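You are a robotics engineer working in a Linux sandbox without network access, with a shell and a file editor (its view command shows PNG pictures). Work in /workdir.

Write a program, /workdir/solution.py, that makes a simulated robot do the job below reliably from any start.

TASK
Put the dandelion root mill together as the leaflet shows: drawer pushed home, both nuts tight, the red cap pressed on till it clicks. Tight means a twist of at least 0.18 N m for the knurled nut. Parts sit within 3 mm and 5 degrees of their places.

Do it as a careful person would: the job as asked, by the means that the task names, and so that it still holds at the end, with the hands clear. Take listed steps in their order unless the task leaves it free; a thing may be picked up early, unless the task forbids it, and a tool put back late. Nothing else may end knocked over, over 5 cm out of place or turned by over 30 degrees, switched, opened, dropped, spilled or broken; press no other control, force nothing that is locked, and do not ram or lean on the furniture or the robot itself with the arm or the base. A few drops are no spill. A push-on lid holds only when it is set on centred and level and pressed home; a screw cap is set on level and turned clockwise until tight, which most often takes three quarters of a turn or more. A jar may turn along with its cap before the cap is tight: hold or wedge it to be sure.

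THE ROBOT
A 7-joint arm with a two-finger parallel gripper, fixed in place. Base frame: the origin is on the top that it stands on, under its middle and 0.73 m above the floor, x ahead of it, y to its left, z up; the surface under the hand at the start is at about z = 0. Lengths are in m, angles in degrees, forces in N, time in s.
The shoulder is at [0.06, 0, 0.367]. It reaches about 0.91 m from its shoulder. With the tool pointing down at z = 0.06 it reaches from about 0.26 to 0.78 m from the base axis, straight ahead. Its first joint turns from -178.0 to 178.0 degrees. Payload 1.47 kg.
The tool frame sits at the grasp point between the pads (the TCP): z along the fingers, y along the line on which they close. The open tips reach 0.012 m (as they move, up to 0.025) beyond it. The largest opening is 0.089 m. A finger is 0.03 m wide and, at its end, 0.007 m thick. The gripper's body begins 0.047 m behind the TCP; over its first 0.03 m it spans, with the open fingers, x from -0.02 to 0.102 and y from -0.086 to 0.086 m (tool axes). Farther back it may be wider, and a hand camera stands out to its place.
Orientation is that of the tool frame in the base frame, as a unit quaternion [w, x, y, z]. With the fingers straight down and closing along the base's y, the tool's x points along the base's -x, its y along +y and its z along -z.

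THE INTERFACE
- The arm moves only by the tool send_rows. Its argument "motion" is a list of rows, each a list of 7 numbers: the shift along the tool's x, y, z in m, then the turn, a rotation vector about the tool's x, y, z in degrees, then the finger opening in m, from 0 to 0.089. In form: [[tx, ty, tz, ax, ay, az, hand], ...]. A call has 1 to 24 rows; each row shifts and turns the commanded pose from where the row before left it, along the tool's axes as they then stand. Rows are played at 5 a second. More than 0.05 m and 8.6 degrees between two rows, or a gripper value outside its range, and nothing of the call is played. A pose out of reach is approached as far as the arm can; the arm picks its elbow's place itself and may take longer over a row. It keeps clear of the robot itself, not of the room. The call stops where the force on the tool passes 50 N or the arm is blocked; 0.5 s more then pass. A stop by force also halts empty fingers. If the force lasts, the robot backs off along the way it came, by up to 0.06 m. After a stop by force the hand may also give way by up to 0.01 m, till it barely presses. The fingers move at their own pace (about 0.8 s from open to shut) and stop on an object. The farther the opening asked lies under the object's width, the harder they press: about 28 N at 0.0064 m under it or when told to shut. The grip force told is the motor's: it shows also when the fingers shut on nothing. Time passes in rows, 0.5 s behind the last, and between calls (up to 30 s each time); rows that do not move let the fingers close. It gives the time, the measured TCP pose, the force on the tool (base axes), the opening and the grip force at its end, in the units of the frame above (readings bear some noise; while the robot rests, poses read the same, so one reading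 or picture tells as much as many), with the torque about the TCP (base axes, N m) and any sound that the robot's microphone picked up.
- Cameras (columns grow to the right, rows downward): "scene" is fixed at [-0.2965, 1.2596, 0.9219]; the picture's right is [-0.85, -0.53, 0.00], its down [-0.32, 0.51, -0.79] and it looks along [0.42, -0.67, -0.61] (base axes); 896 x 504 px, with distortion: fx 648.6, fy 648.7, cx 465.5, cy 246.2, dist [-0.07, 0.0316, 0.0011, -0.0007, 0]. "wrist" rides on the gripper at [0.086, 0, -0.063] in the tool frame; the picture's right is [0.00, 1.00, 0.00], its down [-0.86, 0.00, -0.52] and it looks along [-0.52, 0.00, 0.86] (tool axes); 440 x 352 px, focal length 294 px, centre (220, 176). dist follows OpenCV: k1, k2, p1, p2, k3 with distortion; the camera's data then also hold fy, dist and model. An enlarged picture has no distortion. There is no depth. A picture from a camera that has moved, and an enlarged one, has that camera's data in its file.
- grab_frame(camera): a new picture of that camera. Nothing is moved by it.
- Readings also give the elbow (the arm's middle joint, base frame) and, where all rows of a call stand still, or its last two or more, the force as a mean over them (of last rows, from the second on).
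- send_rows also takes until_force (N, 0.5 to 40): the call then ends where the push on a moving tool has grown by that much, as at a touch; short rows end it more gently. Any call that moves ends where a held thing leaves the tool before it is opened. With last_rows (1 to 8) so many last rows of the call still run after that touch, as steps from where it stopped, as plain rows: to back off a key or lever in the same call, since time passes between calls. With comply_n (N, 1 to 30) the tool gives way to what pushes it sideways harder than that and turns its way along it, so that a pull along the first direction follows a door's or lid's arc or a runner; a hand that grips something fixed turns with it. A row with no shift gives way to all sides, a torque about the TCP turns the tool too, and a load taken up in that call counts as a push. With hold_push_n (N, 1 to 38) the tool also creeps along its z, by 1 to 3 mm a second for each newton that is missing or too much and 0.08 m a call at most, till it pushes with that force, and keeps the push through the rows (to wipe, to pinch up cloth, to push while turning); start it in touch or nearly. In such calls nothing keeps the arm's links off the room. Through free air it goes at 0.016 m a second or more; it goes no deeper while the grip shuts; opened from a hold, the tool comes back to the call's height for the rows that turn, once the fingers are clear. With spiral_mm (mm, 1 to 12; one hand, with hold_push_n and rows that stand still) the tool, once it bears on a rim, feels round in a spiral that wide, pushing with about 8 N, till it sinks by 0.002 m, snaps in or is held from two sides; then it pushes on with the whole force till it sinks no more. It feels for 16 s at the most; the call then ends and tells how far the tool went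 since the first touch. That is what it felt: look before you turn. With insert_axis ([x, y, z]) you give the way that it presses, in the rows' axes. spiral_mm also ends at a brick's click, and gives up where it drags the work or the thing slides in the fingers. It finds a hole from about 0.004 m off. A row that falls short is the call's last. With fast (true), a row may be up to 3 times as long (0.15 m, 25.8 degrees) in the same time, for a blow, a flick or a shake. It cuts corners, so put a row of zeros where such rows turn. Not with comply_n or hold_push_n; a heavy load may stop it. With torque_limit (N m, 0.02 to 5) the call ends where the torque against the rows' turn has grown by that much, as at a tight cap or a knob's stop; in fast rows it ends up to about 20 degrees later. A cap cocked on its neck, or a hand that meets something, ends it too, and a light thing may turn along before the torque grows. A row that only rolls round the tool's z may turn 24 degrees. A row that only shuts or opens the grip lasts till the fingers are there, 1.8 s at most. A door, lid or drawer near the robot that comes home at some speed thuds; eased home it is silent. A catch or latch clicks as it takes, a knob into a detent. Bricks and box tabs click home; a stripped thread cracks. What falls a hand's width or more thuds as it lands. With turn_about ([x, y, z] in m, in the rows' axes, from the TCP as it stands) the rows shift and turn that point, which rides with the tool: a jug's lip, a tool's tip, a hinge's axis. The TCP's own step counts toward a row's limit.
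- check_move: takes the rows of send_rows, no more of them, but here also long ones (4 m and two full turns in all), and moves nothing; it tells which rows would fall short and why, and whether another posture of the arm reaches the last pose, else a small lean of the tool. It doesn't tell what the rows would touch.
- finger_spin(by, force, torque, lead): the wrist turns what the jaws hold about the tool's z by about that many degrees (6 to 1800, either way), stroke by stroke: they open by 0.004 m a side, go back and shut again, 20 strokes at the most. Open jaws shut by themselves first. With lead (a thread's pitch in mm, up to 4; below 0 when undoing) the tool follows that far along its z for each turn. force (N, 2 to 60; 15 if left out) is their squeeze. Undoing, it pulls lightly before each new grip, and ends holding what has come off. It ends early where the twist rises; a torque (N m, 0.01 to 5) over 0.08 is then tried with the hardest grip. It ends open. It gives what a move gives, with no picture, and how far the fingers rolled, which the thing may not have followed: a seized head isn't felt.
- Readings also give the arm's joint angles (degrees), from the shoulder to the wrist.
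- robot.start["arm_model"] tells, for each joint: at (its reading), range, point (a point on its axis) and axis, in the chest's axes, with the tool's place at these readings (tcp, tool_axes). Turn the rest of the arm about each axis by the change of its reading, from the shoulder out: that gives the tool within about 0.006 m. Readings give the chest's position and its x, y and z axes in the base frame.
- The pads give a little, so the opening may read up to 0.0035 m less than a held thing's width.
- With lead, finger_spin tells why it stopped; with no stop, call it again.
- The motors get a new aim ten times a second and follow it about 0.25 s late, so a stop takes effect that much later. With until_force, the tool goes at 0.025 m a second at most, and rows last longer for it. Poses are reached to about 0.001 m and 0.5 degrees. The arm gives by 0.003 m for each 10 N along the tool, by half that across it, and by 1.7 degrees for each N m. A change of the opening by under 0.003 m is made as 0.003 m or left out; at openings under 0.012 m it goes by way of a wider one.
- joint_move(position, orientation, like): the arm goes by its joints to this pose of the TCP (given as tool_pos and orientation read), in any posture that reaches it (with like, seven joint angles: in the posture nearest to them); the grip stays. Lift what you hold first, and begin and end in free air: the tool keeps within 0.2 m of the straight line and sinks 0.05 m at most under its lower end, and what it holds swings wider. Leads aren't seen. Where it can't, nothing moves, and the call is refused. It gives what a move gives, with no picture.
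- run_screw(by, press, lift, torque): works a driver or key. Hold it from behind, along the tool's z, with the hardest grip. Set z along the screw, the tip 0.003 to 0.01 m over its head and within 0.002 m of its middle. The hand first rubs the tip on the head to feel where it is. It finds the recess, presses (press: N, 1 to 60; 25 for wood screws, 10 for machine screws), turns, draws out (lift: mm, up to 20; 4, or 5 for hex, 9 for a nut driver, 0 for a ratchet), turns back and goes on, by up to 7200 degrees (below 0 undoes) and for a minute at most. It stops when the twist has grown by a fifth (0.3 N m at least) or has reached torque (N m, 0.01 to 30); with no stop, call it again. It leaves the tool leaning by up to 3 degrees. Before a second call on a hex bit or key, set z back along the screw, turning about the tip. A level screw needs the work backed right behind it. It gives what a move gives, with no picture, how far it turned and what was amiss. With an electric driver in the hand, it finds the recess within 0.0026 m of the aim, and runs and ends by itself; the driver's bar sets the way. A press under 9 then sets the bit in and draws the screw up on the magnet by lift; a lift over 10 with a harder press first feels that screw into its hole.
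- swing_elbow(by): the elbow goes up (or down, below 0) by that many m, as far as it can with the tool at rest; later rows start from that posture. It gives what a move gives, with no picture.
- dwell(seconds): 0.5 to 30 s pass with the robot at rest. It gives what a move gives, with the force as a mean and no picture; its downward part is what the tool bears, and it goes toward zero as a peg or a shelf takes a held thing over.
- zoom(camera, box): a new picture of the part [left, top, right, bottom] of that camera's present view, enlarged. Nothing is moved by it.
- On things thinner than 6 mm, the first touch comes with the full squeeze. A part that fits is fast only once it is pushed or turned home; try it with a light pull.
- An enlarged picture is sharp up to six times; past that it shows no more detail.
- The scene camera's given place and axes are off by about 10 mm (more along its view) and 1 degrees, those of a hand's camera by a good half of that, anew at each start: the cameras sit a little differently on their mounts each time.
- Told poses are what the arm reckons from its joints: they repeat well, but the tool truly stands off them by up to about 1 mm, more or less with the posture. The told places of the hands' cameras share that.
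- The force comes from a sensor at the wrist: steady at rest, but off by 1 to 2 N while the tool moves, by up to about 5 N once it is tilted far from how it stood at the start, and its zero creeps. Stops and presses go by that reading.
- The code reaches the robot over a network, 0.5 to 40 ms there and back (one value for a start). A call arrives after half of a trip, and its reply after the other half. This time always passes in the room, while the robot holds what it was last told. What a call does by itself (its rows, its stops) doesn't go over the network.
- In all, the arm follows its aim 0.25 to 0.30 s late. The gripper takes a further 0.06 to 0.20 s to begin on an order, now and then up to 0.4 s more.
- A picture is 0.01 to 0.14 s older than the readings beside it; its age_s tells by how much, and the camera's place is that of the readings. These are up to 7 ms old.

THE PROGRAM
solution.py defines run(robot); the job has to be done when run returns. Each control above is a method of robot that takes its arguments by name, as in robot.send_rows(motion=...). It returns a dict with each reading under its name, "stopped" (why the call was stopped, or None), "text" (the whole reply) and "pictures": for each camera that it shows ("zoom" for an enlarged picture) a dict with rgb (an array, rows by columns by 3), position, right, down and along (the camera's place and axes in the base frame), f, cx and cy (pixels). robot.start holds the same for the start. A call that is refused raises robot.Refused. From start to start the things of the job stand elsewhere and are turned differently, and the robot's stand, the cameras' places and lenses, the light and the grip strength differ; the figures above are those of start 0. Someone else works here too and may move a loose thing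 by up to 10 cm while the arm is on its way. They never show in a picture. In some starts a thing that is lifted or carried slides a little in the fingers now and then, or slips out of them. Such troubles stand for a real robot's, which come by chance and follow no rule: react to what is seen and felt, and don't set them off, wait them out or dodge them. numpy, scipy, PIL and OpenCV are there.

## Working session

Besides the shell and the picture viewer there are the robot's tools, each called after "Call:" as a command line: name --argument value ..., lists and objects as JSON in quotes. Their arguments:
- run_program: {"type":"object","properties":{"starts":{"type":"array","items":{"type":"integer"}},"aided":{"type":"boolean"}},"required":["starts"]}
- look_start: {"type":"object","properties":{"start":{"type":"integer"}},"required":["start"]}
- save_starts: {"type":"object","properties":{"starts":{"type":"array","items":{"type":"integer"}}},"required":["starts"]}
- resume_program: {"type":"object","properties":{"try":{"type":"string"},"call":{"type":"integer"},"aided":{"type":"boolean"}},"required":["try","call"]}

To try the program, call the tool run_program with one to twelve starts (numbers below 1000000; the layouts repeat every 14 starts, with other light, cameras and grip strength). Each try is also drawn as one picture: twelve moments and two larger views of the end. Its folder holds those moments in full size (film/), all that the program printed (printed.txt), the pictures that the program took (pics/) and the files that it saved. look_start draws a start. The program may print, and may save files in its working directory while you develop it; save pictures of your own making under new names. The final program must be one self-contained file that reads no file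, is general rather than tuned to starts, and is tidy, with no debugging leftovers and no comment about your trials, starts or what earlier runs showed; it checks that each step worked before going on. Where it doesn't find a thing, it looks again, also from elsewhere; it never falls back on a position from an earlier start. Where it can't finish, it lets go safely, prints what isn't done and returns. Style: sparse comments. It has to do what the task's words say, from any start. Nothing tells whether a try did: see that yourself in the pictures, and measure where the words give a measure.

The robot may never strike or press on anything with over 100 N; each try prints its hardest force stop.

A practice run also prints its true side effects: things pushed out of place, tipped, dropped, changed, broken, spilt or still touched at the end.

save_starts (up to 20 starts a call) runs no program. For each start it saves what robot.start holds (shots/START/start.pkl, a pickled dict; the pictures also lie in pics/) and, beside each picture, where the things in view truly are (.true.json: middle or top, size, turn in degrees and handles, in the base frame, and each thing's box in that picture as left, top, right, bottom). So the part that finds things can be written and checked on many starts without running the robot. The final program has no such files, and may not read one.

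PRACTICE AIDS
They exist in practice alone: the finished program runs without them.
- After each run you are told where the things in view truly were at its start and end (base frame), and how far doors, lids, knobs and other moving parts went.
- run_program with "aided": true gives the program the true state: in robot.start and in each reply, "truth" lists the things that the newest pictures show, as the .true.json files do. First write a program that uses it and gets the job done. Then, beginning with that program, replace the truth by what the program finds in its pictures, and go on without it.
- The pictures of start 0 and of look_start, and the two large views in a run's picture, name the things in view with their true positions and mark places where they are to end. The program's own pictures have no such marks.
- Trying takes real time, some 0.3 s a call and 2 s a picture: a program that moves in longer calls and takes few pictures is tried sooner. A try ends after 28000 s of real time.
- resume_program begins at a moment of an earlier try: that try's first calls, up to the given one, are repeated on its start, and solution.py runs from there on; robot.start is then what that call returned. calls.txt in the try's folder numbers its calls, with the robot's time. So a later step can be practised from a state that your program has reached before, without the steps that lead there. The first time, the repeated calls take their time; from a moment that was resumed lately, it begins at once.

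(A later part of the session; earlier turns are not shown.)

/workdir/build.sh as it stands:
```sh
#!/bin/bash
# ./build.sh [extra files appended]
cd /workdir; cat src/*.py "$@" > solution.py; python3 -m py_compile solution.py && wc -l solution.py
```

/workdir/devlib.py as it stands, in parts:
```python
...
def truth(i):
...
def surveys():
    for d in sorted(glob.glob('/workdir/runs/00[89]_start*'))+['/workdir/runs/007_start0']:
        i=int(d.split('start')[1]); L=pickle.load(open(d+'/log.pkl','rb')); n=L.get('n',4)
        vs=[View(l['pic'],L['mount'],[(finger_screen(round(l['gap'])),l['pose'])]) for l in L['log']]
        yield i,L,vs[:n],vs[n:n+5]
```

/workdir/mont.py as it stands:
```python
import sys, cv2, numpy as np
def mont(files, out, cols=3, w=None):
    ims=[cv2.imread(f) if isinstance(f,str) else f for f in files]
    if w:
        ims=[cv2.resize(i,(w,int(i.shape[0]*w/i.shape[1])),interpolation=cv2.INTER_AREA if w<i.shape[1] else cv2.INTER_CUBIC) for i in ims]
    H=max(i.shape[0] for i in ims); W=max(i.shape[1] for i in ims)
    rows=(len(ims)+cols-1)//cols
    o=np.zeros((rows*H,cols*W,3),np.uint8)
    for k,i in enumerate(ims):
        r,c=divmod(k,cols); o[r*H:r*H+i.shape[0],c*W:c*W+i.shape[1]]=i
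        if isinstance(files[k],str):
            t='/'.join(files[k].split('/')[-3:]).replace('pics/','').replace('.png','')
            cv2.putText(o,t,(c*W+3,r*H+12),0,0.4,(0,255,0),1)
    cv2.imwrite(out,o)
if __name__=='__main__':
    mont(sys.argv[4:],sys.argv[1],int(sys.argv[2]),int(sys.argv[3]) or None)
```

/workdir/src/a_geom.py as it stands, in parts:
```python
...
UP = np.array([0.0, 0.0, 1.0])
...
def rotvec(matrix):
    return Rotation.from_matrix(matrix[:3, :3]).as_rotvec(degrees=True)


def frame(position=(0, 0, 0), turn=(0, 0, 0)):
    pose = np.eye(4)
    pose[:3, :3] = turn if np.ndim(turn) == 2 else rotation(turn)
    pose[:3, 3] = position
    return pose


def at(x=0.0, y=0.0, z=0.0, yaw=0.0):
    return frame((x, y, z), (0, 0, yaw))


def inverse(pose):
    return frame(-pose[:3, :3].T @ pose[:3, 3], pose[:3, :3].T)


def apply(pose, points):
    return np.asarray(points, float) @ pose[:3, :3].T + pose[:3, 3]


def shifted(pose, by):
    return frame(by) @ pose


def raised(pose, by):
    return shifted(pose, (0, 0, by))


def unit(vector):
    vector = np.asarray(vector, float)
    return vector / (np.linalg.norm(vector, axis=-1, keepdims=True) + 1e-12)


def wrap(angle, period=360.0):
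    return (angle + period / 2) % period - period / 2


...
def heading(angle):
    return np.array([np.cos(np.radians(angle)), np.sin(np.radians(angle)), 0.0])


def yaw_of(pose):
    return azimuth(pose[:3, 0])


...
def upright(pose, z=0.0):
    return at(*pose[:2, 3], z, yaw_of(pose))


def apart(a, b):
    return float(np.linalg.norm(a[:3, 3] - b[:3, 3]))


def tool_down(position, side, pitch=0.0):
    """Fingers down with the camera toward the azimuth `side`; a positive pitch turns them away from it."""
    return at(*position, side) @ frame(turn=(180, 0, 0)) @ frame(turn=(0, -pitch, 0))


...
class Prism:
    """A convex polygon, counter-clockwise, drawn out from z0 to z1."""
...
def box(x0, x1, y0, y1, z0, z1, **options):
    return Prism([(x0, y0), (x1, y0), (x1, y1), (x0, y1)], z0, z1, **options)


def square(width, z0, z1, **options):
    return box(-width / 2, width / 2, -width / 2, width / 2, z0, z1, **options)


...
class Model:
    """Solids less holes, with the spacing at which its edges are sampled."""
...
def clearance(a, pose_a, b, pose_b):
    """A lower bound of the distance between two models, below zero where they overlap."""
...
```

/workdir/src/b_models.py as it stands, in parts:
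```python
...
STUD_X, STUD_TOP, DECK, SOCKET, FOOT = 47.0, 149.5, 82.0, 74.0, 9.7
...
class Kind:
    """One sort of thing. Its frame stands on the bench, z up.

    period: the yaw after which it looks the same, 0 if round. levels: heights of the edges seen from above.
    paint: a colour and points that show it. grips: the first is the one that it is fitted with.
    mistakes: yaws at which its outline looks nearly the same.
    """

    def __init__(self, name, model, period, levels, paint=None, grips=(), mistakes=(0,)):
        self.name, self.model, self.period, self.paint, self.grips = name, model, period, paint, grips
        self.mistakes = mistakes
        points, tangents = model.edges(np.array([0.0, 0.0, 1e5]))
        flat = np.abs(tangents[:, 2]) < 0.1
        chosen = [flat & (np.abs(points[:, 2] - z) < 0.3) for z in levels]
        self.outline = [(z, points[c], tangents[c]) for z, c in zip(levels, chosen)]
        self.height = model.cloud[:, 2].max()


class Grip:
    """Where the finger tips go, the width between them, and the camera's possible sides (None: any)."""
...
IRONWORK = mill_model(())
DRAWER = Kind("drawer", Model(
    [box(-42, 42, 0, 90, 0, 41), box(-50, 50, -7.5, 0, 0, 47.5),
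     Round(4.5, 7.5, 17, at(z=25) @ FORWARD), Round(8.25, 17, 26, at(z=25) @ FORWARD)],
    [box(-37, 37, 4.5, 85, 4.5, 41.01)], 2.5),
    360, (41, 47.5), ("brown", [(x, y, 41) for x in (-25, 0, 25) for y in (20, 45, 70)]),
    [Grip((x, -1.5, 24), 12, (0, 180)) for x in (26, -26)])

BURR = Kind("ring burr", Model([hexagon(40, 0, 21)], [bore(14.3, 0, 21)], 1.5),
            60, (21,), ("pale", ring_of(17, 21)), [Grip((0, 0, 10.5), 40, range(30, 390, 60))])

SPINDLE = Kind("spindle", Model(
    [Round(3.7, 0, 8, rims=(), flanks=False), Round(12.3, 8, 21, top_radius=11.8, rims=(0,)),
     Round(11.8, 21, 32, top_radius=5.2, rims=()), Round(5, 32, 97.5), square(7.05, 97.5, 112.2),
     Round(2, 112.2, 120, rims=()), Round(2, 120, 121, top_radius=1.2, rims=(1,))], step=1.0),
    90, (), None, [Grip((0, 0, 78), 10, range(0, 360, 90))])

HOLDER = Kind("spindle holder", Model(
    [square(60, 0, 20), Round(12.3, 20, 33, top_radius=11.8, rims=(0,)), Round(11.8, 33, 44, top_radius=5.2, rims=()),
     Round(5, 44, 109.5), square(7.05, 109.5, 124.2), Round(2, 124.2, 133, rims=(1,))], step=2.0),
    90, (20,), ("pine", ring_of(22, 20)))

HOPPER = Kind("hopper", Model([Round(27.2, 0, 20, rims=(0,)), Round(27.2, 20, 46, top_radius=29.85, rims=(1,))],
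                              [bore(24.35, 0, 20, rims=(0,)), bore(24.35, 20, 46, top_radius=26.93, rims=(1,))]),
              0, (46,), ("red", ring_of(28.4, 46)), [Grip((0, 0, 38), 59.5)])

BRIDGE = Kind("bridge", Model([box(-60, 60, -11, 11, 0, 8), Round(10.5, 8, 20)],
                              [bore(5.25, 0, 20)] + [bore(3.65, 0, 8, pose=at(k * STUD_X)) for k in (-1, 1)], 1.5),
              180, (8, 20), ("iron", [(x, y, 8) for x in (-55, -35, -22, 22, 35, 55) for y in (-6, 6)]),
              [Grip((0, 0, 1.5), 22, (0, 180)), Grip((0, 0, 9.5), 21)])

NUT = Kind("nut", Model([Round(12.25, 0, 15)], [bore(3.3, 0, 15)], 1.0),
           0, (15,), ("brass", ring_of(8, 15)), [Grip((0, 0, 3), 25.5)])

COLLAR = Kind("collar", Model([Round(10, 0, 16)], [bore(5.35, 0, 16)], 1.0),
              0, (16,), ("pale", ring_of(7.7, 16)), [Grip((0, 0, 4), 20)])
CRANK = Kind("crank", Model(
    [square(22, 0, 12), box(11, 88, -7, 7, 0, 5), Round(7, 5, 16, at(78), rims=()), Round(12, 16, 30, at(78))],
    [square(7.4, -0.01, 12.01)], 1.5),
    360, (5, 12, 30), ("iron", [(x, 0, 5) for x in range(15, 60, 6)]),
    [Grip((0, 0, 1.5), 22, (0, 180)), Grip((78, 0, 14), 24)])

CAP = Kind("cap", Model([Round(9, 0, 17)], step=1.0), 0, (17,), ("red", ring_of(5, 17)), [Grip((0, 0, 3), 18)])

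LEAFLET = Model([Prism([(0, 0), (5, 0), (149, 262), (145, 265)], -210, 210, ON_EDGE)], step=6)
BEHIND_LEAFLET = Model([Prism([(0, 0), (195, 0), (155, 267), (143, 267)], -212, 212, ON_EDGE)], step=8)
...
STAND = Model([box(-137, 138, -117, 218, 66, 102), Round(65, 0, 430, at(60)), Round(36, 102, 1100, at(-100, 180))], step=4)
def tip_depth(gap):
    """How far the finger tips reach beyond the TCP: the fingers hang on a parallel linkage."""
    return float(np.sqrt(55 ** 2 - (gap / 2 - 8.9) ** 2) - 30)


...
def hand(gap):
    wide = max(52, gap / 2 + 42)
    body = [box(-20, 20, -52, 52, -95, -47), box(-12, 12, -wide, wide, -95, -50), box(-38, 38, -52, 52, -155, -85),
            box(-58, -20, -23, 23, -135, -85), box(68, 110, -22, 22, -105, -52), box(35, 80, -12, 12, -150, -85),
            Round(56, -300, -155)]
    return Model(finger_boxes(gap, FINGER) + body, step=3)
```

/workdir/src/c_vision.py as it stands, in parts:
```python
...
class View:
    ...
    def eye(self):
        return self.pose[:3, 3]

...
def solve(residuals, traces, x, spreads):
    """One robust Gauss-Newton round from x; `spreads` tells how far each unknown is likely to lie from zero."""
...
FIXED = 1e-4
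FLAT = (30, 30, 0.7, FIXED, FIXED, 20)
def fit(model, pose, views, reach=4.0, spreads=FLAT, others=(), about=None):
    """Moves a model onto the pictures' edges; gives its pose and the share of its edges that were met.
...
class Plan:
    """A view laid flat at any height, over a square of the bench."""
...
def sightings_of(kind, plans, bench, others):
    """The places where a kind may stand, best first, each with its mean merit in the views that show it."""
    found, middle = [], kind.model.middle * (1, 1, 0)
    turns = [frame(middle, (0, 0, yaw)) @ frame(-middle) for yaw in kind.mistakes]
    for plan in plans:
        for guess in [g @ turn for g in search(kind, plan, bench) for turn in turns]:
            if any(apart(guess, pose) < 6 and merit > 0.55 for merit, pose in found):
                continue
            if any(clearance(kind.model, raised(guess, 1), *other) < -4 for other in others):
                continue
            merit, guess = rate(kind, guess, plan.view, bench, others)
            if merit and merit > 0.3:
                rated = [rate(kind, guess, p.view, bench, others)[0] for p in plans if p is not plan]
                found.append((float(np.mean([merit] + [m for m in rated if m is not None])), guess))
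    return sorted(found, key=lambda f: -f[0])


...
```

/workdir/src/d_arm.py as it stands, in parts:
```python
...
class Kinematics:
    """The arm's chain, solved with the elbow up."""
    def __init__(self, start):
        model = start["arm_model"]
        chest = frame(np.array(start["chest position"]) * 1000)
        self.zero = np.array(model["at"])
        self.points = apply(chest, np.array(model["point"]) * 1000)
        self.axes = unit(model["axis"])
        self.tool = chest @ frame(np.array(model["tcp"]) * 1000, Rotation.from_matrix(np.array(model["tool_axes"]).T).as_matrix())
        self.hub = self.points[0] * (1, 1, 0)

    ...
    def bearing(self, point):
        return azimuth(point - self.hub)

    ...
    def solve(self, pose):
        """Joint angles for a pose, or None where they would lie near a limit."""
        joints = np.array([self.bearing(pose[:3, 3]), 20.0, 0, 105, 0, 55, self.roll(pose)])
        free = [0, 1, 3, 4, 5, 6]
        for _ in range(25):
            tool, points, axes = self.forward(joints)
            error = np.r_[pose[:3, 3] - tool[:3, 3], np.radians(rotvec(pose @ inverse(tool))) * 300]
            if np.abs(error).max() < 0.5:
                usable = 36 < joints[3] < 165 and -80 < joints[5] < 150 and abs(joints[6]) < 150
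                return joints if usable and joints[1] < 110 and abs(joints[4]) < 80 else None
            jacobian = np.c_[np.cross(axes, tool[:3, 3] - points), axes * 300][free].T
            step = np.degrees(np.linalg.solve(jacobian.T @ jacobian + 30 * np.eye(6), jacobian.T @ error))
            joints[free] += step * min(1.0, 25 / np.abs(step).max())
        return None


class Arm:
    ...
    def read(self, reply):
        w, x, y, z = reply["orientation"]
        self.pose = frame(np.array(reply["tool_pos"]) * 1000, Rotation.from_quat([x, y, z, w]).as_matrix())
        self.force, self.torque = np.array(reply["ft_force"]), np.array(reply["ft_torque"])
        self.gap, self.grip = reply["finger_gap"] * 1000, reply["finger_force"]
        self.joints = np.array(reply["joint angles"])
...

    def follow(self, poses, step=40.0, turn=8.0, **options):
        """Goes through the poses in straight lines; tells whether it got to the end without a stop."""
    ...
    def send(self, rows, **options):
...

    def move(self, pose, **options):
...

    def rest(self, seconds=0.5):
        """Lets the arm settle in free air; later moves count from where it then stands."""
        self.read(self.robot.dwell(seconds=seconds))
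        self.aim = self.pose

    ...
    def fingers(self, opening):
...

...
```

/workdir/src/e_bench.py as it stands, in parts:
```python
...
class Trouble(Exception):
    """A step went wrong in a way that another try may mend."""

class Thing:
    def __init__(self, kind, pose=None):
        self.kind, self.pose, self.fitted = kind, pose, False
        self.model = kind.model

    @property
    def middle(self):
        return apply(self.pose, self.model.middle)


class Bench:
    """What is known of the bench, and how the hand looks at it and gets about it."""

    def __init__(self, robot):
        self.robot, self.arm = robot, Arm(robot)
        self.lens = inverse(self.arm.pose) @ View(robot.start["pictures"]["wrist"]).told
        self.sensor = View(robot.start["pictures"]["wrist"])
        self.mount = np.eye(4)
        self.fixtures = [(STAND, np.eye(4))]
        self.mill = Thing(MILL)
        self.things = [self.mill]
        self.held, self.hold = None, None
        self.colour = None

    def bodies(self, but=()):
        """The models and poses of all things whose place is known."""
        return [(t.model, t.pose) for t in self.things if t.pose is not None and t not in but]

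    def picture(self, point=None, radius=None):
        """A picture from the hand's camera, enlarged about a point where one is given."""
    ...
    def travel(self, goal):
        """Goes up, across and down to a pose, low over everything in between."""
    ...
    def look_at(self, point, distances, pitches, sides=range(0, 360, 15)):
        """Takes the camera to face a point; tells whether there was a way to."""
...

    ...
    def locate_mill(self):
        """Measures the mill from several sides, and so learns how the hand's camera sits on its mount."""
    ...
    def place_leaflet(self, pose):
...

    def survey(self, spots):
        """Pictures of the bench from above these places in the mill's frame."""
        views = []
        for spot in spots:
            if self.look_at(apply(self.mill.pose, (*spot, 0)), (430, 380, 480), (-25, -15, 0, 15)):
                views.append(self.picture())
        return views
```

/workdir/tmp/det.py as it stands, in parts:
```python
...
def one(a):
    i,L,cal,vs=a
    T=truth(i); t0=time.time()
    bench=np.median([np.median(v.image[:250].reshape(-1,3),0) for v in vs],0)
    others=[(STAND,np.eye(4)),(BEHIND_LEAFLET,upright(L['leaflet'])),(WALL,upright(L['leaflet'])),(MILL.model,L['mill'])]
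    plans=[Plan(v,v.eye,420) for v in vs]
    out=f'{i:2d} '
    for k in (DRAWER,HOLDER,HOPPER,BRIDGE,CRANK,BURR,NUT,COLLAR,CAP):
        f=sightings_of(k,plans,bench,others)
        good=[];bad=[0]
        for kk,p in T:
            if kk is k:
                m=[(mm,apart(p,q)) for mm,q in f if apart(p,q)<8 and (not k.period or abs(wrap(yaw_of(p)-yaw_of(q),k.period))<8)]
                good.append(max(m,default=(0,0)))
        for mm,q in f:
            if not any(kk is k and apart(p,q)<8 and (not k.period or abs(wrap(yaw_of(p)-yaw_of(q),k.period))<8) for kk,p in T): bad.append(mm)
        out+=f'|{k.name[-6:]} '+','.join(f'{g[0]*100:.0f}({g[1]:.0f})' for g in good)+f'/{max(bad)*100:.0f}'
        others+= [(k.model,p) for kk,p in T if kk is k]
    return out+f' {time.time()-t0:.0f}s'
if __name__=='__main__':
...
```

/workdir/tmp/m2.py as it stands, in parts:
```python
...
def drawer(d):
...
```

```bash
cd /workdir && python3 - <<'EOF'
p='/workdir/src/b_models.py'; s=open(p).read()
s=s.replace('''    [Grip((x, -1.5, 24), 12, (0, 180)) for x in (26, -26)])''','''    [Grip((x, -1.5, 32), 12, (0, 180)) for x in (20, -20)],
    [Grip((0, 87.5, 20), 5, (0, 180))] + [Grip((x, y, 20), 5, (90, 270)) for x in (-39.5, 39.5) for y in (45, 25, 65)],
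    (0, 90, 180, 270))''')
s=s.replace('''    paint: a colour and points that show it. grips: the first is the one that it is fitted with.
    mistakes: yaws at which its outline looks nearly the same.
    """

    def __init__(self, name, model, period, levels, paint=None, grips=(), mistakes=(0,)):
        self.name, self.model, self.period, self.paint, self.grips = name, model, period, paint, grips
        self.mistakes = mistakes
''','''    paint: a colour and points that show it. grips: those that it is fitted with. spare_grips: those that only move it.
    mistakes: yaws at which its outline looks nearly the same.
    """

    def __init__(self, name, model, period, levels, paint=None, grips=(), spare_grips=(), mistakes=(0,)):
        self.name, self.model, self.period, self.paint = name, model, period, paint
        self.grips, self.spare_grips, self.mistakes = list(grips), list(spare_grips), mistakes
''')
s=s.replace('[Grip((0, 0, 10.5), 40, range(30, 390, 60))])','[Grip((0, 0, 10.5), 40, range(30, 390, 60))],\n            [Grip((0, 0, 3), 40, range(30, 390, 60))])')
s=s.replace('[Grip((0, 0, 78), 10, range(0, 360, 90))]','[Grip((0, 0, 60), 10, range(0, 360, 90))]')
s=s.replace('[Grip((0, 0, 38), 59.5)])','[Grip((0, 0, 35), 59.5)], [Grip((0, 0, 24), 59.5)])')
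s=s.replace('[Grip((0, 0, 1.5), 22, (0, 180)), Grip((0, 0, 9.5), 21)]','[Grip((0, 0, 2), 22, (0, 180))], [Grip((0, 0, 10), 21)]')
s=s.replace('[Grip((0, 0, 3), 25.5)])','[Grip((0, 0, 5), 25.5)], [Grip((0, 0, 2), 25.5)])')
s=s.replace('[Grip((0, 0, 1.5), 22, (0, 180)), Grip((78, 0, 14), 24)])','[Grip((0, 0, 2), 22, (0, 180))], [Grip((35, 0, 1.5), 14, (0, 180)), Grip((0, 0, 6.5), 22, (90, 270))], (0, 180))')
open(p,'w').write(s)

p='/workdir/src/c_vision.py'; s=open(p).read()
s=s.replace("found, middle = [], kind.model.middle * (1, 1, 0)","found, middle = [], np.mean(kind.paint[1], 0)")
open(p,'w').write(s)

p='/workdir/src/e_bench.py'; s=open(p).read()
s=s[:s.index('    def survey(')]
s+='''    def plans(self, spots, distances):
        """Pictures of the bench from above these places."""
        plans = []
        for spot in spots:
            if self.look_at(spot, distances, (-25, -15, 0, 15)):
                view = self.picture()
                plans.append(Plan(view, view.eye, 420))
        if self.colour is None and plans:
            self.colour = np.median([np.median(p.view.image[:250], (0, 1)) for p in plans], 0)
        return plans

    def spot(self, things, plans, least):
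        """Gives each of these things the best place that the pictures show for it; returns those not found."""
        for thing in things:
            thing.pose = None
        for thing in things:
            found = sightings_of(thing.kind, plans, self.colour, self.fixtures + self.bodies())
            if found and found[0][0] > least:
                thing.pose = found[0][1]
        return [thing for thing in things if thing.pose is None]

    def find(self, things, near=None):
        """Looks for things, first round a place where one is given, then over the bench and beyond."""
        if abs(self.arm.opening - 44) < 44 and self.held is None:
            self.arm.fingers(0)
        rounds = [] if near is None else [([near], (330, 380)), ([near + heading(a) * 130 for a in (0, 120, 240)], (330, 380))]
        for spots in ([(-230, -150), (-230, 90), (30, 40), (30, -190), (290, -120)],
                      [(330, -260), (120, -330), (-130, -300), (-380, -60), (-360, 140), (-80, 170), (260, 20), (440, -80)]):
            rounds.append((apply(self.mill.pose, [(*spot, 0) for spot in spots]), (430, 380, 480)))
        plans = []
        for spots, distances in rounds:
            plans += self.plans(spots, distances)
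            things = self.spot(things, plans, 0.52)
            if not things:
                return
        things = self.spot(things, plans, 0.38)
        if things:
            raise Trouble(f"the {things[0].kind.name} wasn't found")
'''
open(p,'w').write(s)
EOF
cat > src/f_hands.py <<'EOF'


# ---------------------------------------------------------------- taking things up and setting them down

HOVER, SLACK = 80.0, 14.0


class Handling(Bench):
    """Takes things up, keeps track of how they sit in the fingers, and puts them aside."""

    def grasp_pose(self, pose, grip, side, pitch):
        """The tool's pose on a thing; when it is pitched, the fingers' low corner takes the tips' place."""
        side += yaw_of(pose)
        tips = apply(pose, grip.point) - heading(side) * pitch / 4 + UP * 15 * abs(np.sin(np.radians(pitch)))
        return tool_down(tips, side, pitch) @ at(z=-tip_depth(grip.width))

    def clear_way(self, thing, tool, width):
        """The hand's room on its way in to a pose, where the arm can follow that way."""
        way = [tool @ at(z=-back) for back in (0, HOVER / 2, HOVER)]
        if any(self.arm.chain.solve(pose) is None for pose in way[::2]):
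            return -1.0
        return min(self.room(pose, width + SLACK, [thing]) for pose in way)

    def best_grasp(self, thing, grips, pitches, suits=lambda hold, grip: True):
        """The handiest free way to grip a thing, as grip, side and pitch."""
        def effort(option):
            roll = self.arm.chain.roll(self.grasp_pose(thing.pose, *option))
            return 4 * abs(option[2]) + 0.2 * abs(wrap(roll - 50 * thing.misses)) + max(0, abs(roll) - 90) + 10 * grips.index(option[0])

        best = (3.0, None)
        for option in sorted(((g, side, pitch) for g in grips for side in g.sides for pitch in pitches), key=effort):
            tool, width = self.grasp_pose(thing.pose, *option), option[0].width
            room = self.clear_way(thing, tool, width)
            if room > best[0] and clearance(hand(round(width + SLACK)), tool, thing.model, thing.pose) > 0.5:
                if suits(inverse(tool) @ thing.pose, option[0]):
                    best = (room, option)
            if best[0] > 12:
                break
        return best[1]

    def inspect(self, thing):
        """Measures a thing from close by; tells whether it is about where it was thought to be."""
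        view = self.picture(thing.middle, thing.model.radius + 14)
        others = self.fixtures + self.bodies([thing])
        found = sightings_of(thing.kind, [Plan(view, thing.middle, thing.model.radius + 40)], self.colour, others)
        if not found or found[0][0] < 0.45:
            return False
        pose = fit(thing.model, found[0][1], [view], 1.5, FLAT, others)[0]
        turned = wrap(yaw_of(pose) - yaw_of(thing.pose), thing.kind.period) if thing.kind.period else 0.0
        thing.pose = at(*pose[:3, 3], yaw_of(thing.pose) + turned)
        return True

    def take(self, thing, choose):
        """Grips a thing in the way that `choose` gives; tells whether it gave one."""
        arm = self.arm
        for _ in range(6):
            option, before = choose(), thing.pose
            if option is None:
                return False
            self.travel(self.grasp_pose(thing.pose, *option) @ at(z=-HOVER))
            arm.fingers(max(option[0].width + SLACK, 60))
            if not self.inspect(thing):
                thing.misses += 1
                self.find([thing], thing.middle * (1, 1, 0))
            elif apart(before, thing.pose) < 8 and abs(wrap(yaw_of(thing.pose) - yaw_of(before))) < 8:
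                self.close_on(thing, self.grasp_pose(thing.pose, *option), option[0])
                return True
        raise Trouble(f"the {thing.kind.name} couldn't be made out from close by")

    def close_on(self, thing, tool, grip):
        arm = self.arm
        arm.fingers(grip.width + SLACK)
        above = thing.kind.height - grip.point[2] + 8
        reached = arm.move(tool @ at(z=-max(above, 30)), step=15) and arm.move(tool, step=2.5, until_force=5)
        if reached or apart(arm.pose, tool) < 2.5:
            arm.fingers(grip.width - 8)
            if -5 < arm.gap - grip.width < 3:
                self.held, self.hold, self.width = thing, inverse(arm.pose) @ thing.pose, grip.width
                return
            arm.fingers(grip.width + SLACK)
        arm.move(arm.aim @ at(z=-HOVER), step=15)
        thing.misses += 1
        raise Trouble(f"the {thing.kind.name} wasn't gripped")

    def holding(self):
        return self.held is not None and self.arm.gap > max(self.width - 6, 1.5)

    def lift(self):
        """Raises the held thing a little, and draws it out sideways if it lies under the robot's stand."""
        arm, thing = self.arm, self.held
        start = raised(arm.aim, 25 if thing.kind is SPINDLE else 8)
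        out = unit((thing.middle - np.clip(thing.middle, (-100, -100, 0), (100, 180, 0))) * (1, 1, 0))
        for way in range(0, 100, 10):
            end = shifted(start, out * way)
            if all(clearance(thing.model, raised(end, up) @ self.hold, STAND, np.eye(4)) > 8 for up in (20, 45, 70)):
                break
        if not arm.follow([start, end], step=6):
            raise Trouble(f"the {thing.kind.name} didn't come up ({arm.stopped})")

    def check_hold(self):
        """Measures how the held thing sits in the fingers, in which it may have slid or turned."""
        thing, tool = self.held, self.arm.pose
        if not self.holding():
            raise Trouble(f"the {thing.kind.name} slipped out of the fingers")
        pose = tool @ self.hold
        view = self.picture(apply(pose, thing.model.middle), thing.model.radius + 8)
        pinch = tool @ at(z=tip_depth(self.width) - 6)
        firm, firm_share = fit(thing.model, pose, [view], 2, (2, 2, 0.3, 0.3, 0.3, 1), (), pinch)
        slid = [fit(thing.model, pinch @ frame((0, 0, down), (0, turn, 0)) @ inverse(pinch) @ pose, [view], 3,
                    (4, 2, 4, 1, 8, 1), (), pinch) for down in (0, 5, 10) for turn in (0, -8, 8)]
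        loose, loose_share = max(slid, key=lambda f: f[1])
        best, share = (loose, loose_share) if loose_share > firm_share + 0.1 else (firm, firm_share)
        if share < 0.3:
            raise Trouble(f"the {thing.kind.name} couldn't be made out in the fingers")
        self.hold = inverse(tool) @ best

    def let_go(self, back=HOVER):
        """Opens the fingers a little and draws them off the thing."""
        arm, thing = self.arm, self.held
        thing.pose = arm.pose @ self.hold
        self.held = None
        arm.fingers(self.width + 9)
        arm.move(arm.aim @ at(z=-back), step=12)

    def free_spots(self, thing):
        """Poses on the bench in front of the mill, away from other things, with the nearest to the thing first."""
        chain, middle = self.arm.chain, thing.model.middle * (1, 1, 0)
        places = apply(self.mill.pose, [(x, y, 0) for x in range(-270, 331, 30) for y in range(-280, 61, 30)])
        places = [p for p in places if 290 < np.linalg.norm(p - chain.hub) < 600]
        keep_off = self.fixtures + self.bodies([thing]) + [(DRAWER_WAY, self.mill.pose)] * (not self.drawer.fitted)
        for margin in (45, 25):
            for place in sorted(places, key=lambda p: np.linalg.norm(p - thing.middle)):
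                for yaw in range(0, 360, 30):
                    pose = at(*place[:2], 0, chain.bearing(place) + yaw) @ frame(-middle)
                    if abs(chain.roll(pose @ inverse(self.hold))) < 100:
                        if min(clearance(thing.model, pose, *other) for other in keep_off) > margin:
                            yield pose
                        break

    def put_aside(self):
        """Sets the held thing down on a free spot within easy reach."""
        arm, thing = self.arm, self.held
        for pose in self.free_spots(thing):
            if self.clear_way(thing, pose @ inverse(self.hold), self.width) > 12:
                break
        else:
            raise Trouble(f"there is no free spot for the {thing.kind.name}")
        self.travel(raised(pose, 25) @ inverse(self.hold))
        self.check_hold()
        arm.move(raised(pose, 8) @ inverse(self.hold), step=10)
        arm.move(raised(pose, -4) @ inverse(self.hold), step=1, until_force=3)
        self.let_go()
        thing.pose = upright(thing.pose)

    def shift(self, thing):
        """Moves a thing to a free spot, with a leaning hand if it lies far out or close to the stand."""
        grips = thing.kind.spare_grips + thing.kind.grips
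        if not self.take(thing, lambda: self.best_grasp(thing, grips, (0, -15, 15, -25, 25, -35, 35, -45))):
            raise Trouble(f"the {thing.kind.name} can't be reached")
        self.lift()
        self.put_aside()
EOF
cat > src/g_mill.py <<'EOF'


# ---------------------------------------------------------------- the job

class Assembly(Handling):
    """The leaflet's steps. Seats are poses in the mill's frame."""

    def __init__(self, robot):
        super().__init__(robot)
        self.drawer, self.holder, self.hopper, self.bridge = Thing(DRAWER), Thing(HOLDER), Thing(HOPPER), Thing(BRIDGE)
        self.crank, self.burr, self.nuts = Thing(CRANK), Thing(BURR), [Thing(NUT), Thing(NUT)]
        self.collar, self.cap, self.spindle = Thing(COLLAR), Thing(CAP), Thing(SPINDLE)
        self.loose = [self.drawer, self.holder, self.hopper, self.bridge, self.crank, self.burr, *self.nuts, self.collar, self.cap]
        self.things += self.loose + [self.spindle]

    def seatings(self, thing, hold, width, seat, rise):
        """The seat's turns that the hand can serve with this hold, the handiest first."""
        def effort(pose):
            tool = self.mill.pose @ pose @ inverse(hold)
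            room = min(self.room(raised(tool, up), width + 9, [thing]) for up in (0, rise / 2, rise))
            reached = all(self.arm.chain.solve(raised(tool, up)) is not None for up in (0, rise))
            return abs(self.arm.chain.roll(tool)) + 6 * max(0, 12 - room) if reached and room > 0.5 else np.inf

        poses = [seat @ at(yaw=yaw) for yaw in range(0, 360, thing.kind.period or 15)]
        rated = sorted(((effort(pose), k) for k, pose in enumerate(poses)))
        return [poses[k] for cost, k in rated if cost < np.inf]

    def fetch(self, thing, seat, rise):
        """Takes a thing up with the fingers straight down; gives the seat as turned to suit that grip."""
        def suits(hold, grip):
            return not thing.kind.period or self.seatings(thing, hold, grip.width, seat, rise)

        if thing.pose is None:
            self.find([thing])
        if not self.take(thing, lambda: self.best_grasp(thing, thing.kind.grips, (0,), suits)):
            self.shift(thing)
            raise Again()
        self.lift()
        return self.seatings(thing, self.hold, self.width, seat, rise)[0]

    def line_up(self, seat, rise):
        """Carries the held thing over its seat and measures it and the mill with the camera at rest there."""
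        thing = self.held
        self.travel(self.mill.pose @ raised(seat, rise) @ inverse(self.hold))
        self.check_hold()
        others = self.bodies([self.mill, thing]) + [(thing.model, self.arm.pose @ self.hold)]
        mill, share = fit(IRONWORK, self.mill.pose, [self.picture()], 2.5, (3, 3, 1, FIXED, FIXED, 1), others)
        return mill if share > 0.4 else self.mill.pose

    def height_over(self, seat):
        return (inverse(seat) @ self.arm.pose @ self.hold)[2, 3]

    def ease(self, zero):
        """Gives way to what pushes the hand sideways."""
        self.arm.dwell()
        push = (self.arm.force - zero) * (1, 1, 0)
        if np.linalg.norm(push) > 1.5:
            self.arm.move(shifted(self.arm.aim, 0.15 * push))

    def lower(self, seat, entry, tolerance=1.8):
        """Lowers the held thing onto its seat, feeling round for the hole wherever it catches on a rim."""
        arm = self.arm
        arm.move(raised(seat, entry + 4) @ inverse(self.hold), step=10)
        arm.rest()
        zero = arm.force
        for _ in range(6):
            arm.move(raised(arm.aim, -self.height_over(seat) - 1.5), step=1.2, until_force=4)
            if self.height_over(seat) < tolerance:
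                return self.ease(zero)
            arm.send([[0] * 6], hold_push_n=10, spiral_mm=4)
            if self.height_over(seat) < tolerance:
                return self.ease(zero)
            self.ease(zero)
        raise Trouble(f"the {self.held.kind.name} didn't go down on its seat")

    def confirm(self, thing, seat):
        """Checks in a picture that a thing sits on its seat."""
        pose = self.mill.pose @ seat
        view = self.picture(apply(pose, thing.model.middle), thing.model.radius + 10)
        seen, share = fit(thing.model, pose, [view], 3, (2, 2, 2, 2, 2, 3), self.bodies([thing]))
        thing.pose, thing.fitted = pose, True

    def stack(self, thing, seat, entry):
        """Sets a thing on a seat that it starts to pass onto at the height `entry` over it."""
        seat = self.fetch(thing, seat, entry + 20)
        mill = self.line_up(seat, entry + 20)
        self.lower(mill @ seat, entry)
        self.let_go()
        self.confirm(thing, seat)


class Again(Exception):
    pass
EOF
python3 - <<'EOF'
p='/workdir/src/b_models.py'; s=open(p).read()
s=s.replace('LEAFLET = Model([Prism([(0, 0), (5, 0)','DRAWER_WAY = Model([box(-56, 56, -182, -80, 0, 60)], step=3)\nLEAFLET = Model([Prism([(0, 0), (5, 0)',1)
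open(p,'w').write(s)
p='/workdir/src/e_bench.py'; s=open(p).read()
s=s.replace("self.kind, self.pose, self.fitted = kind, pose, False","self.kind, self.pose, self.fitted, self.misses = kind, pose, False, 0")
s=s.replace("self.held, self.hold = None, None","self.held, self.hold, self.width = None, None, 0.0")
s=s.replace("        if abs(self.arm.opening - 44) < 44 and self.held is None:\n            self.arm.fingers(0)\n","        self.arm.fingers(0)\n")
open(p,'w').write(s)
p='/workdir/src/d_arm.py'; s=open(p).read()
s=s.replace('''    def rest(self, seconds=0.5):
        """Lets the arm settle in free air; later moves count from where it then stands."""
        self.read(self.robot.dwell(seconds=seconds))
''','''    def dwell(self):
        self.read(self.robot.dwell(seconds=0.5))

    def rest(self):
        """Lets the arm settle in free air; later moves count from where it then stands."""
        self.dwell()
''')
open(p,'w').write(s)
EOF
cat > tmp/feas.py <<'EOF'
from devlib import *
for f in ('d_arm','e_bench','f_hands','g_mill'): exec(open(f'src/{f}.py').read())
class R:
    pass
for i,L,cal,vs in surveys():
    r=R(); r.start=start(i); A=Assembly(r); A.mill.pose=L['mill']; A.place_leaflet(upright(L['leaflet']))
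    T=truth(i); 
    for t in A.loose:
        k=[n for n,(kk,p) in enumerate(T) if kk is t.kind][0]; t.pose=T.pop(k)[1]
    out=f'{i:2d} '; t0=time.time()
    for t in A.loose:
        if t.kind is HOLDER: continue
        o=A.best_grasp(t,t.kind.grips,(0,))
        if o is None:
            g=t.kind.spare_grips+t.kind.grips
            o=A.best_grasp(t,g,(0,-15,15,-25,25,-35,35,-45))
            out+=f' {t.kind.name} r={np.linalg.norm(t.middle[:2]-(60,0)):.0f}:'+('NONE' if o is None else f'g{g.index(o[0])} p{o[2]} room{A.clear_way(t,A.grasp_pose(t.pose,*o),o[0].width):.0f}')
        else:
            room=A.clear_way(t,A.grasp_pose(t.pose,*o),o[0].width)
            if room<12: out+=f' [{t.kind.name} room {room:.0f}]'
    out+=' block:'+','.join(t.kind.name for t in A.loose if t is not A.drawer and clearance(t.model,t.pose,DRAWER_WAY,A.mill.pose)<3)
    print(out,f'{time.time()-t0:.0f}s',flush=True)
EOF
./py tmp/feas.py
```

```text
 1  drawer r=430:g0 p0 room43 hopper r=277:g0 p15 room21 block:nut,cap 0s
 2  drawer r=285:g1 p0 room48 ring burr r=730:g0 p-15 room37 collar r=288:g0 p15 room30 block: 0s
 4  drawer r=609:g0 p0 room15 nut r=744:g0 p-15 room37 collar r=285:g0 p15 room33 block:nut,cap 1s
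 5  drawer r=317:g0 p0 room45 ring burr r=727:g0 p-15 room32 collar r=288:g0 p15 room12 block:crank 1s
 6  drawer r=215:g7 p15 room43 nut r=732:g1 p-15 room13 block:hopper 1s
 7  drawer r=287:g2 p0 room28 [nut room 3] block:ring burr 1s
 8  drawer r=281:g4 p0 room43 crank r=773:g0 p-25 room26 block:nut 0s
10  drawer r=318:g2 p0 room30 block:ring burr 0s
11  drawer r=285:g0 p0 room28 [ring burr room 8] nut r=728:g0 p-15 room42 block:bridge,collar 1s
12  drawer r=446:g0 p0 room16 nut r=737:g0 p-15 room40 cap r=286:g0 p15 room14 block:nut 1s
13  drawer r=312:g0 p0 room33 bridge r=781:g0 p-25 room43 crank r=796:g1 p-35 room18 cap r=259:g0 p15 room20 block: 1s
 3  drawer r=386:g0 p0 room38 crank r=556:g0 p0 room23 block:nut,nut 0s
 9  drawer r=222:g7 p25 room43 nut r=746:g0 p-15 room43 block: 1s
 0  drawer r=616:g0 p0 room52 nut r=174:g0 p25 room23 nut r=255:g0 p15 room12 collar r=731:g0 p-15 room29 cap r=780:g0 p-25 room28 block: 1s
```

```bash
cd /workdir && sed -i 's/Grip((x, -1.5, 32), 12/Grip((x, -1.5, 33), 12/' src/b_models.py && cat > tmp/feas2.py <<'EOF'
from devlib import *
for f in ('d_arm',): exec(open(f'src/{f}.py').read())
for i,L,cal,vs in surveys():
    out=f'{i:2d}'
    for k,p in truth(i):
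        q=apply(inverse(L['mill'])@p,k.model.cloud); m=(abs(q[:,0])<54)&(q[:,1]>-185)&(q[:,1]<-60)
        if m.any(): out+=f' {k.name}: ymax {q[m,1].max():.0f} z {q[m,2].max():.0f} x {q[m,0].min():.0f}..{q[m,0].max():.0f};'
    print(out)
K=Kinematics(start(1)); print(start(1)['arm_model']['range'])
import inspect
src=open('src/d_arm.py').read().replace('return joints if usable and joints[1] < 110 and abs(joints[4]) < 80 else None','return joints')
exec(src); K=Kinematics(start(1))
for r in (200,230,260,290,320,700,720):
    print(r,[K.solve(tool_down((60+r,0,z),0)) for z in (27,107)])
EOF
./py tmp/feas2.py | cut -c1-220
```

```text
 1 nut: ymax -136 z 16 x -53..-49; cap: ymax -134 z 18 x -11..7;
 2 drawer: ymax -184 z 32 x -44..-41;
 4 nut: ymax -127 z 15 x 13..38; cap: ymax -175 z 17 x -5..13;
 5 crank: ymax -126 z 11 x 8..51;
 6 hopper: ymax -151 z 47 x 8..53;
 7 ring burr: ymax -144 z 21 x 6..52;
 8 nut: ymax -181 z 16 x 1..17;
10
11 bridge: ymax -155 z 9 x 11..54; collar: ymax -116 z 17 x -53..-36;
12 nut: ymax -147 z 15 x 10..35;
13
 3 nut: ymax -154 z 15 x -53..-28; nut: ymax -155 z 15 x 48..52;
 9
 0
[[-175.0, 175.0], [-116.0, 118.0], [-175.0, 175.0], [-3.0, 181.0], [-175.0, 175.0], [-95.0, 178.0], [-175.0, 175.0]]
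200 [array([  0.06,  20.08,   0.  , 176.88,   0.01, -16.96,   0.06]), array([  0.05, -19.13,   0.  , 182.83,  -0.  ,  16.29,   0.06])]
230 [array([  0.05,  19.74,   0.  , 172.07,   0.02, -11.82,   0.04]), array([  0.05, -11.92,   0.  , 176.96,  -0.  ,  14.95,   0.05])]
260 [array([  0.05,  20.34,   0.  , 167.  ,   0.02,  -7.36,   0.03]), array([  0.04,  -6.35,   0.  , 171.2 ,  -0.  ,  15.15,   0.05])]
290 [array([  0.05,  21.55,   0.  , 161.74,   0.04,  -3.3 ,   0.01]), array([  0.04,  -1.54,   0.  , 165.42,  -0.  ,  16.11,   0.04])]
320 [array([  0.02,  23.21,   0.  , 156.31,  -0.04,   0.47,   0.07]), array([  0.03,   2.85,   0.  , 159.6 ,  -0.  ,  17.54,   0.04])]
700 [array([ 0.01, 73.63,  0.  , 50.02, -0.  , 56.34,  0.02]), array([ 0.01, 63.85,  0.  , 54.62, -0.  , 61.53,  0.02])]
720 [None, array([ 0.01, 73.62,  0.  , 36.55, -0.  , 69.82,  0.02])]
```

```bash
cd /workdir && sed -i 's/usable = 36 < joints\[3\] < 165/usable = 36 < joints[3] < 175/' src/d_arm.py && python3 - <<'EOF'
p='/workdir/src/g_mill.py'; s=open(p).read()
s=s[:s.index('\n\nclass Again')]
s+='''
    def slide_drawer_in(self):
        """Enters the drawer on a slope, which takes it over low things that lie before the mill."""
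        arm, drawer = self.arm, self.drawer
        way = [frame((0, y, 23.5 - 0.096 * (y + 115)), (-5.5, 0, 0)) for y in (-148, -124, -100)] + [at(0, -88, FOOT + 2.5)]
        for thing in self.loose[1:]:
            if min(clearance(drawer.model, self.mill.pose @ pose, thing.model, thing.pose) for pose in way) < 3:
                self.shift(thing)
        self.fetch(drawer, way[0], 40)
        mill = self.line_up(way[0], 40)
        poses = [mill @ pose @ inverse(self.hold) for pose in way]
        if not (arm.move(poses[0], step=4, until_force=5) and arm.follow(poses[1:], step=2.5, turn=1.5, until_force=6)):
            arm.move(poses[0], step=8)
            raise Trouble("the drawer caught on its way in")
        arm.move(raised(poses[-1], -3.5), step=1, until_force=3)
        self.let_go()
        drawer.fitted = True

    def push_drawer_home(self):
        arm, drawer = self.arm, self.drawer
        home = self.mill.pose @ at(0, -50, FOOT)
        arm.fingers(0)
        for side, reach in ((-90, 15), (0, 7), (180, 7)):
            end = home @ tool_down((0, -26 - reach, 20), side) @ at(z=-tip_depth(0))
            start = shifted(end, -55 * home[:3, 1])
            if all(arm.chain.solve(pose) is not None and self.room(pose, 0, [drawer]) > 3 for pose in (start, end)):
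                break
        self.travel(raised(start, 30))
        arm.move(start, step=4, until_force=5)
        arm.move(shifted(end, -6 * home[:3, 1]), step=4, until_force=30)
        arm.move(shifted(end, 5 * home[:3, 1]), step=1, until_force=12)
        arm.dwell()
        arm.follow([shifted(end, -12 * home[:3, 1]), raised(shifted(end, -30 * home[:3, 1]), 70)], step=12)
        self.confirm(drawer, at(0, -50, FOOT))

    def screw_nut(self, nut, x):
        arm = self.arm
        seat = self.fetch(nut, at(x, 0, 136), 35)
        mill = self.line_up(seat, 35)
        seat = mill @ seat
        arm.move(raised(seat, 17) @ inverse(self.hold), step=10)
        arm.rest()
        arm.move(raised(seat, -1) @ inverse(self.hold), step=1, until_force=3)
        arm.dwell()
        for _ in range(3):
            arm.read(self.robot.finger_spin(by=1800, force=15, torque=0.3, lead=1.0))
            arm.aim = arm.pose
            if "twist" in arm.text or arm.stopped:
                break
        self.let_go()
        self.confirm(nut, at(x, 0, 136))

    def press_cap(self):
        arm = self.arm
        seat = self.fetch(self.cap, at(z=176), 32)
        mill = self.line_up(seat, 32)
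        self.lower(mill @ seat, 11, 7)
        arm.send([[0] * 6] * 10, hold_push_n=37)
        self.let_go()
        self.confirm(self.cap, seat)

    def build(self):
        self.locate_mill()
        self.find(self.loose)
        self.spindle.pose = raised(self.holder.pose, 12)
        steps = [self.slide_drawer_in, self.push_drawer_home,
                 lambda: self.stack(self.burr, at(z=SOCKET), 8),
                 lambda: self.stack(self.spindle, at(z=66), 29),
                 lambda: self.stack(self.hopper, at(z=DECK), 105),
                 lambda: self.stack(self.bridge, at(z=128), 59),
                 lambda: self.screw_nut(self.nuts[0], -STUD_X), lambda: self.screw_nut(self.nuts[1], STUD_X),
                 lambda: self.stack(self.collar, at(z=148), 39),
                 lambda: self.stack(self.crank, at(z=164), 23), self.press_cap]
        for step in steps:
            for _ in range(3):
                try:
                    step()
                    break
                except Again:
                    pass


class Again(Exception):
    pass


def run(robot):
    Assembly(robot).build()
'''
open(p,'w').write(s)

p='/workdir/src/f_hands.py'; s=open(p).read()
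s=s.replace('''        view = self.picture(thing.middle, thing.model.radius + 14)
        others = self.fixtures + self.bodies([thing])
        found = sightings_of(thing.kind, [Plan(view, thing.middle, thing.model.radius + 40)], self.colour, others)
        if not found or found[0][0] < 0.45:
            return False
        pose = fit(thing.model, found[0][1], [view], 1.5, FLAT, others)[0]
        turned = wrap(yaw_of(pose) - yaw_of(thing.pose), thing.kind.period) if thing.kind.period else 0.0
        thing.pose = at(*pose[:3, 3], yaw_of(thing.pose) + turned)
        return True
''','''        view = self.picture(thing.middle, thing.model.radius + 14)
        others = self.fixtures + self.bodies([thing, thing.rider])
        found = sightings_of(thing.kind, [Plan(view, thing.middle, thing.model.radius + 40)], self.colour, others)
        if not found or found[0][0] < 0.45:
            return False
        pose = fit(thing.model, found[0][1], [view], 1.5, FLAT, others)[0]
        turned = wrap(yaw_of(pose) - yaw_of(thing.pose), thing.kind.period) if thing.kind.period else 0.0
        thing.pose = at(*pose[:3, 3], yaw_of(thing.pose) + turned)
        return True
''')
s=s.replace("            if not self.inspect(thing):\n                thing.misses += 1\n                self.find([thing], thing.middle * (1, 1, 0))","            if not self.inspect(thing.base):\n                thing.misses += 1\n                self.find([thing.base], thing.middle * (1, 1, 0))")
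s=s.replace("self.room(pose, width + SLACK, [thing])","self.room(pose, width + SLACK, [thing, thing.base])")
open(p,'w').write(s)

p='/workdir/src/e_bench.py'; s=open(p).read()
old=s[s.index('class Thing:'):s.index('class Bench:')]
new='''class Thing:
    """One thing on the bench. One that stands in a holder, its `base`, is found by that and goes where it goes."""

    def __init__(self, kind):
        self.kind, self.model = kind, kind.model
        self.place, self.base, self.rider = None, self, None
        self.fitted, self.misses = False, 0

    @property
    def pose(self):
        if self.base is self:
            return self.place
        return None if self.base.pose is None else raised(self.base.pose, 12)

    @pose.setter
    def pose(self, pose):
        self.place = pose

    @property
    def middle(self):
        return apply(self.pose, self.model.middle)

    def leave_base(self):
        if self.base is not self:
            self.place, self.base.rider, self.base.model = self.pose, None, EMPTY_HOLDER
            self.base = self


'''
s=s.replace(old,new)
open(p,'w').write(s)
p='/workdir/src/f_hands.py'; s=open(p).read()
s=s.replace("grip.width\n                return\n","grip.width\n                return thing.leave_base()\n")
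open(p,'w').write(s)
p='/workdir/src/b_models.py'; s=open(p).read()
s=s.replace('HOPPER = Kind(','EMPTY_HOLDER = Model([square(60, 0, 20)])\n\nHOPPER = Kind(')
open(p,'w').write(s)
p='/workdir/src/g_mill.py'; s=open(p).read()
s=s.replace("        self.spindle.pose = raised(self.holder.pose, 12)\n","")
s=s.replace("        self.things += self.loose + [self.spindle]\n","        self.things += self.loose + [self.spindle]\n        self.spindle.base, self.holder.rider = self.holder, self.spindle\n")
s=s.replace("self.find([thing])","self.find([thing.base])")
open(p,'w').write(s)
EOF
cat > tmp/log.py <<'EOF'


# ======== dev logging (not part of the final program)
import pickle as _pk, re as _re, traceback as _tb, time as _time, sys as _sys
np.set_printoptions(precision=1, suppress=True, linewidth=200)
_L = open('log.txt', 'w'); _PICS = []; _S = dict(n=0, A=None, pic=None)
def _log(*a):
    print(f"[{_S['n']}]", *a, file=_L, flush=True)
_KNOWN = ('clock', 'tool_pos', 'orientation', 'ft_force', 'ft_torque', 'finger_gap', 'finger_force', 'joint angles', 'elbow', 'chest')
class _Spy:
    def __init__(s, r): s._r = r; s.start = r.start; s.Refused = r.Refused
    def __getattr__(s, name):
        f = getattr(s._r, name)
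        def g(**k):
            _S['n'] += 1
            out = f(**k); A = _S['A']
            if name in ('zoom', 'grab_frame'):
                _S['pic'] = _S['n']
                if out.get('truth'): _S['truth'] = out['truth']
                return out
            extra = ' | '.join(l for l in out['text'].split('\n') if l.strip() and not l.startswith(_KNOWN))
            opts = {a: b for a, b in k.items() if a not in ('motion', 'position', 'orientation', 'like', 'seconds')}
            p = np.array(out['tool_pos']) * 1000
            if A is not None and A.mill.pose is not None: p = apply(inverse(A.mill.pose), p)
            if opts or extra or name == 'dwell' and np.linalg.norm(out['ft_force']) > 2.5:
                _log(f"  {name} {len(k.get('motion', ''))} {opts} t={out['clock']:.0f} m={p} F={np.array(out['ft_force'])} T={out['ft_torque']} gap={out['finger_gap']*1000:.1f} {extra[:420]}")
            return out
        return g
def _d(a, b):
    d = inverse(a) @ b; return f"{d[:3,3]} {rotvec(d)}"
def _wrap(cls, name, after=None):
    f = getattr(cls, name)
    def g(self, *a, **k):
        names = [x.kind.name for x in a if isinstance(x, Thing)]
        _log(name, *names)
        st = dict(hold=self.hold, pose=a[0].pose if names else None)
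        r = f(self, *a, **k)
        if after: after(self, a, r, st)
        return r
    setattr(cls, name, g)
_fit = fit
def fit(model, pose, views, reach=4.0, spreads=FLAT, others=(), about=None):
    r = _fit(model, pose, views, reach, spreads, others, about)
    who = _sys._getframe(1).f_code.co_name
    if who not in ('rate', '<listcomp>', 'find_mill', 'find_leaflet') and not (who == 'check_hold' and reach > 2.5):
        _log(f"    fit {who} pic {_S['pic']}: {_d(pose, r[0])} share {r[1]:.2f}")
        _PICS.append(dict(n=_S['pic'], who=who, pic=dict(views[0].picture), mount=views[0].mount.copy(), before=pose, after=r[0],
                          model=[k for k, v in globals().items() if v is model or getattr(v, 'model', None) is model][:1],
                          tool=_S['A'].arm.pose, gap=_S['A'].arm.gap))
    return r
for _n in ('stack', 'shift', 'put_aside', 'find', 'screw_nut', 'press_cap', 'slide_drawer_in', 'push_drawer_home', 'let_go', 'lower'):
    if hasattr(Assembly, _n): _wrap(Assembly, _n)
_wrap(Assembly, 'close_on', lambda s, a, r, st: _log('    hold', s.hold[:3, 3], rotvec(s.hold), 'gap', s.arm.gap, 'q', s.arm.joints))
_wrap(Assembly, 'check_hold', lambda s, a, r, st: _log('    hold now', s.hold[:3, 3], 'change', _d(st['hold'], s.hold), 'q', s.arm.joints))
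_wrap(Assembly, 'locate_mill', lambda s, a, r, st: _log('    mill', s.mill.pose[:3, 3], yaw_of(s.mill.pose), 'mount', s.mount[:3, 3], rotvec(s.mount)))
_init = Assembly.__init__
def _i(self, robot):
    _init(self, robot); _S['A'] = self
Assembly.__init__ = _i
_ti = Trouble.__init__
def _t(self, *a):
    _log('TROUBLE', *a); Exception.__init__(self, *a)
Trouble.__init__ = _t
_run = run
def run(robot):
    t0 = _time.time()
    try:
        _run(_Spy(robot))
    except Exception:
        _log(_tb.format_exc()); print(_tb.format_exc()[-600:])
    finally:
        A = _S['A']
        _pk.dump(dict(pics=_PICS, mill=A.mill.pose, mount=A.mount), open('log.pkl', 'wb'))
        _log('real', _time.time() - t0)
EOF
./build.sh tmp/log.py; ./py tmp/feas.py
```

```text
1406 solution.py
 1  block:nut,cap 0s
 2  ring burr r=730:g0 p-15 room37 [collar room 12] block: 0s
 4  nut r=744:g0 p-15 room37 block:nut,cap 0s
 5  ring burr r=727:g0 p-15 room32 block:crank 1s
 6  nut r=732:g1 p-15 room13 block:hopper 1s
 7  [nut room 3] block:ring burr 1s
 8  crank r=773:g0 p-25 room26 block:nut 0s
10  block:ring burr 0s
11  [ring burr room 8] nut r=728:g0 p-15 room42 block:bridge,collar 1s
12  nut r=737:g0 p-15 room40 [cap room 11] block:nut 1s
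13  bridge r=781:g0 p-25 room43 crank r=796:g1 p-35 room18 [cap room 11] block: 1s
 3  crank r=556:g0 p0 room23 block:nut,nut 0s
 9  drawer r=222:g0 p0 room31 nut r=746:g0 p-15 room43 block: 0s
 0  nut r=174:g0 p15 room20 collar r=731:g0 p-15 room29 cap r=780:g0 p-25 room28 block: 1s
```

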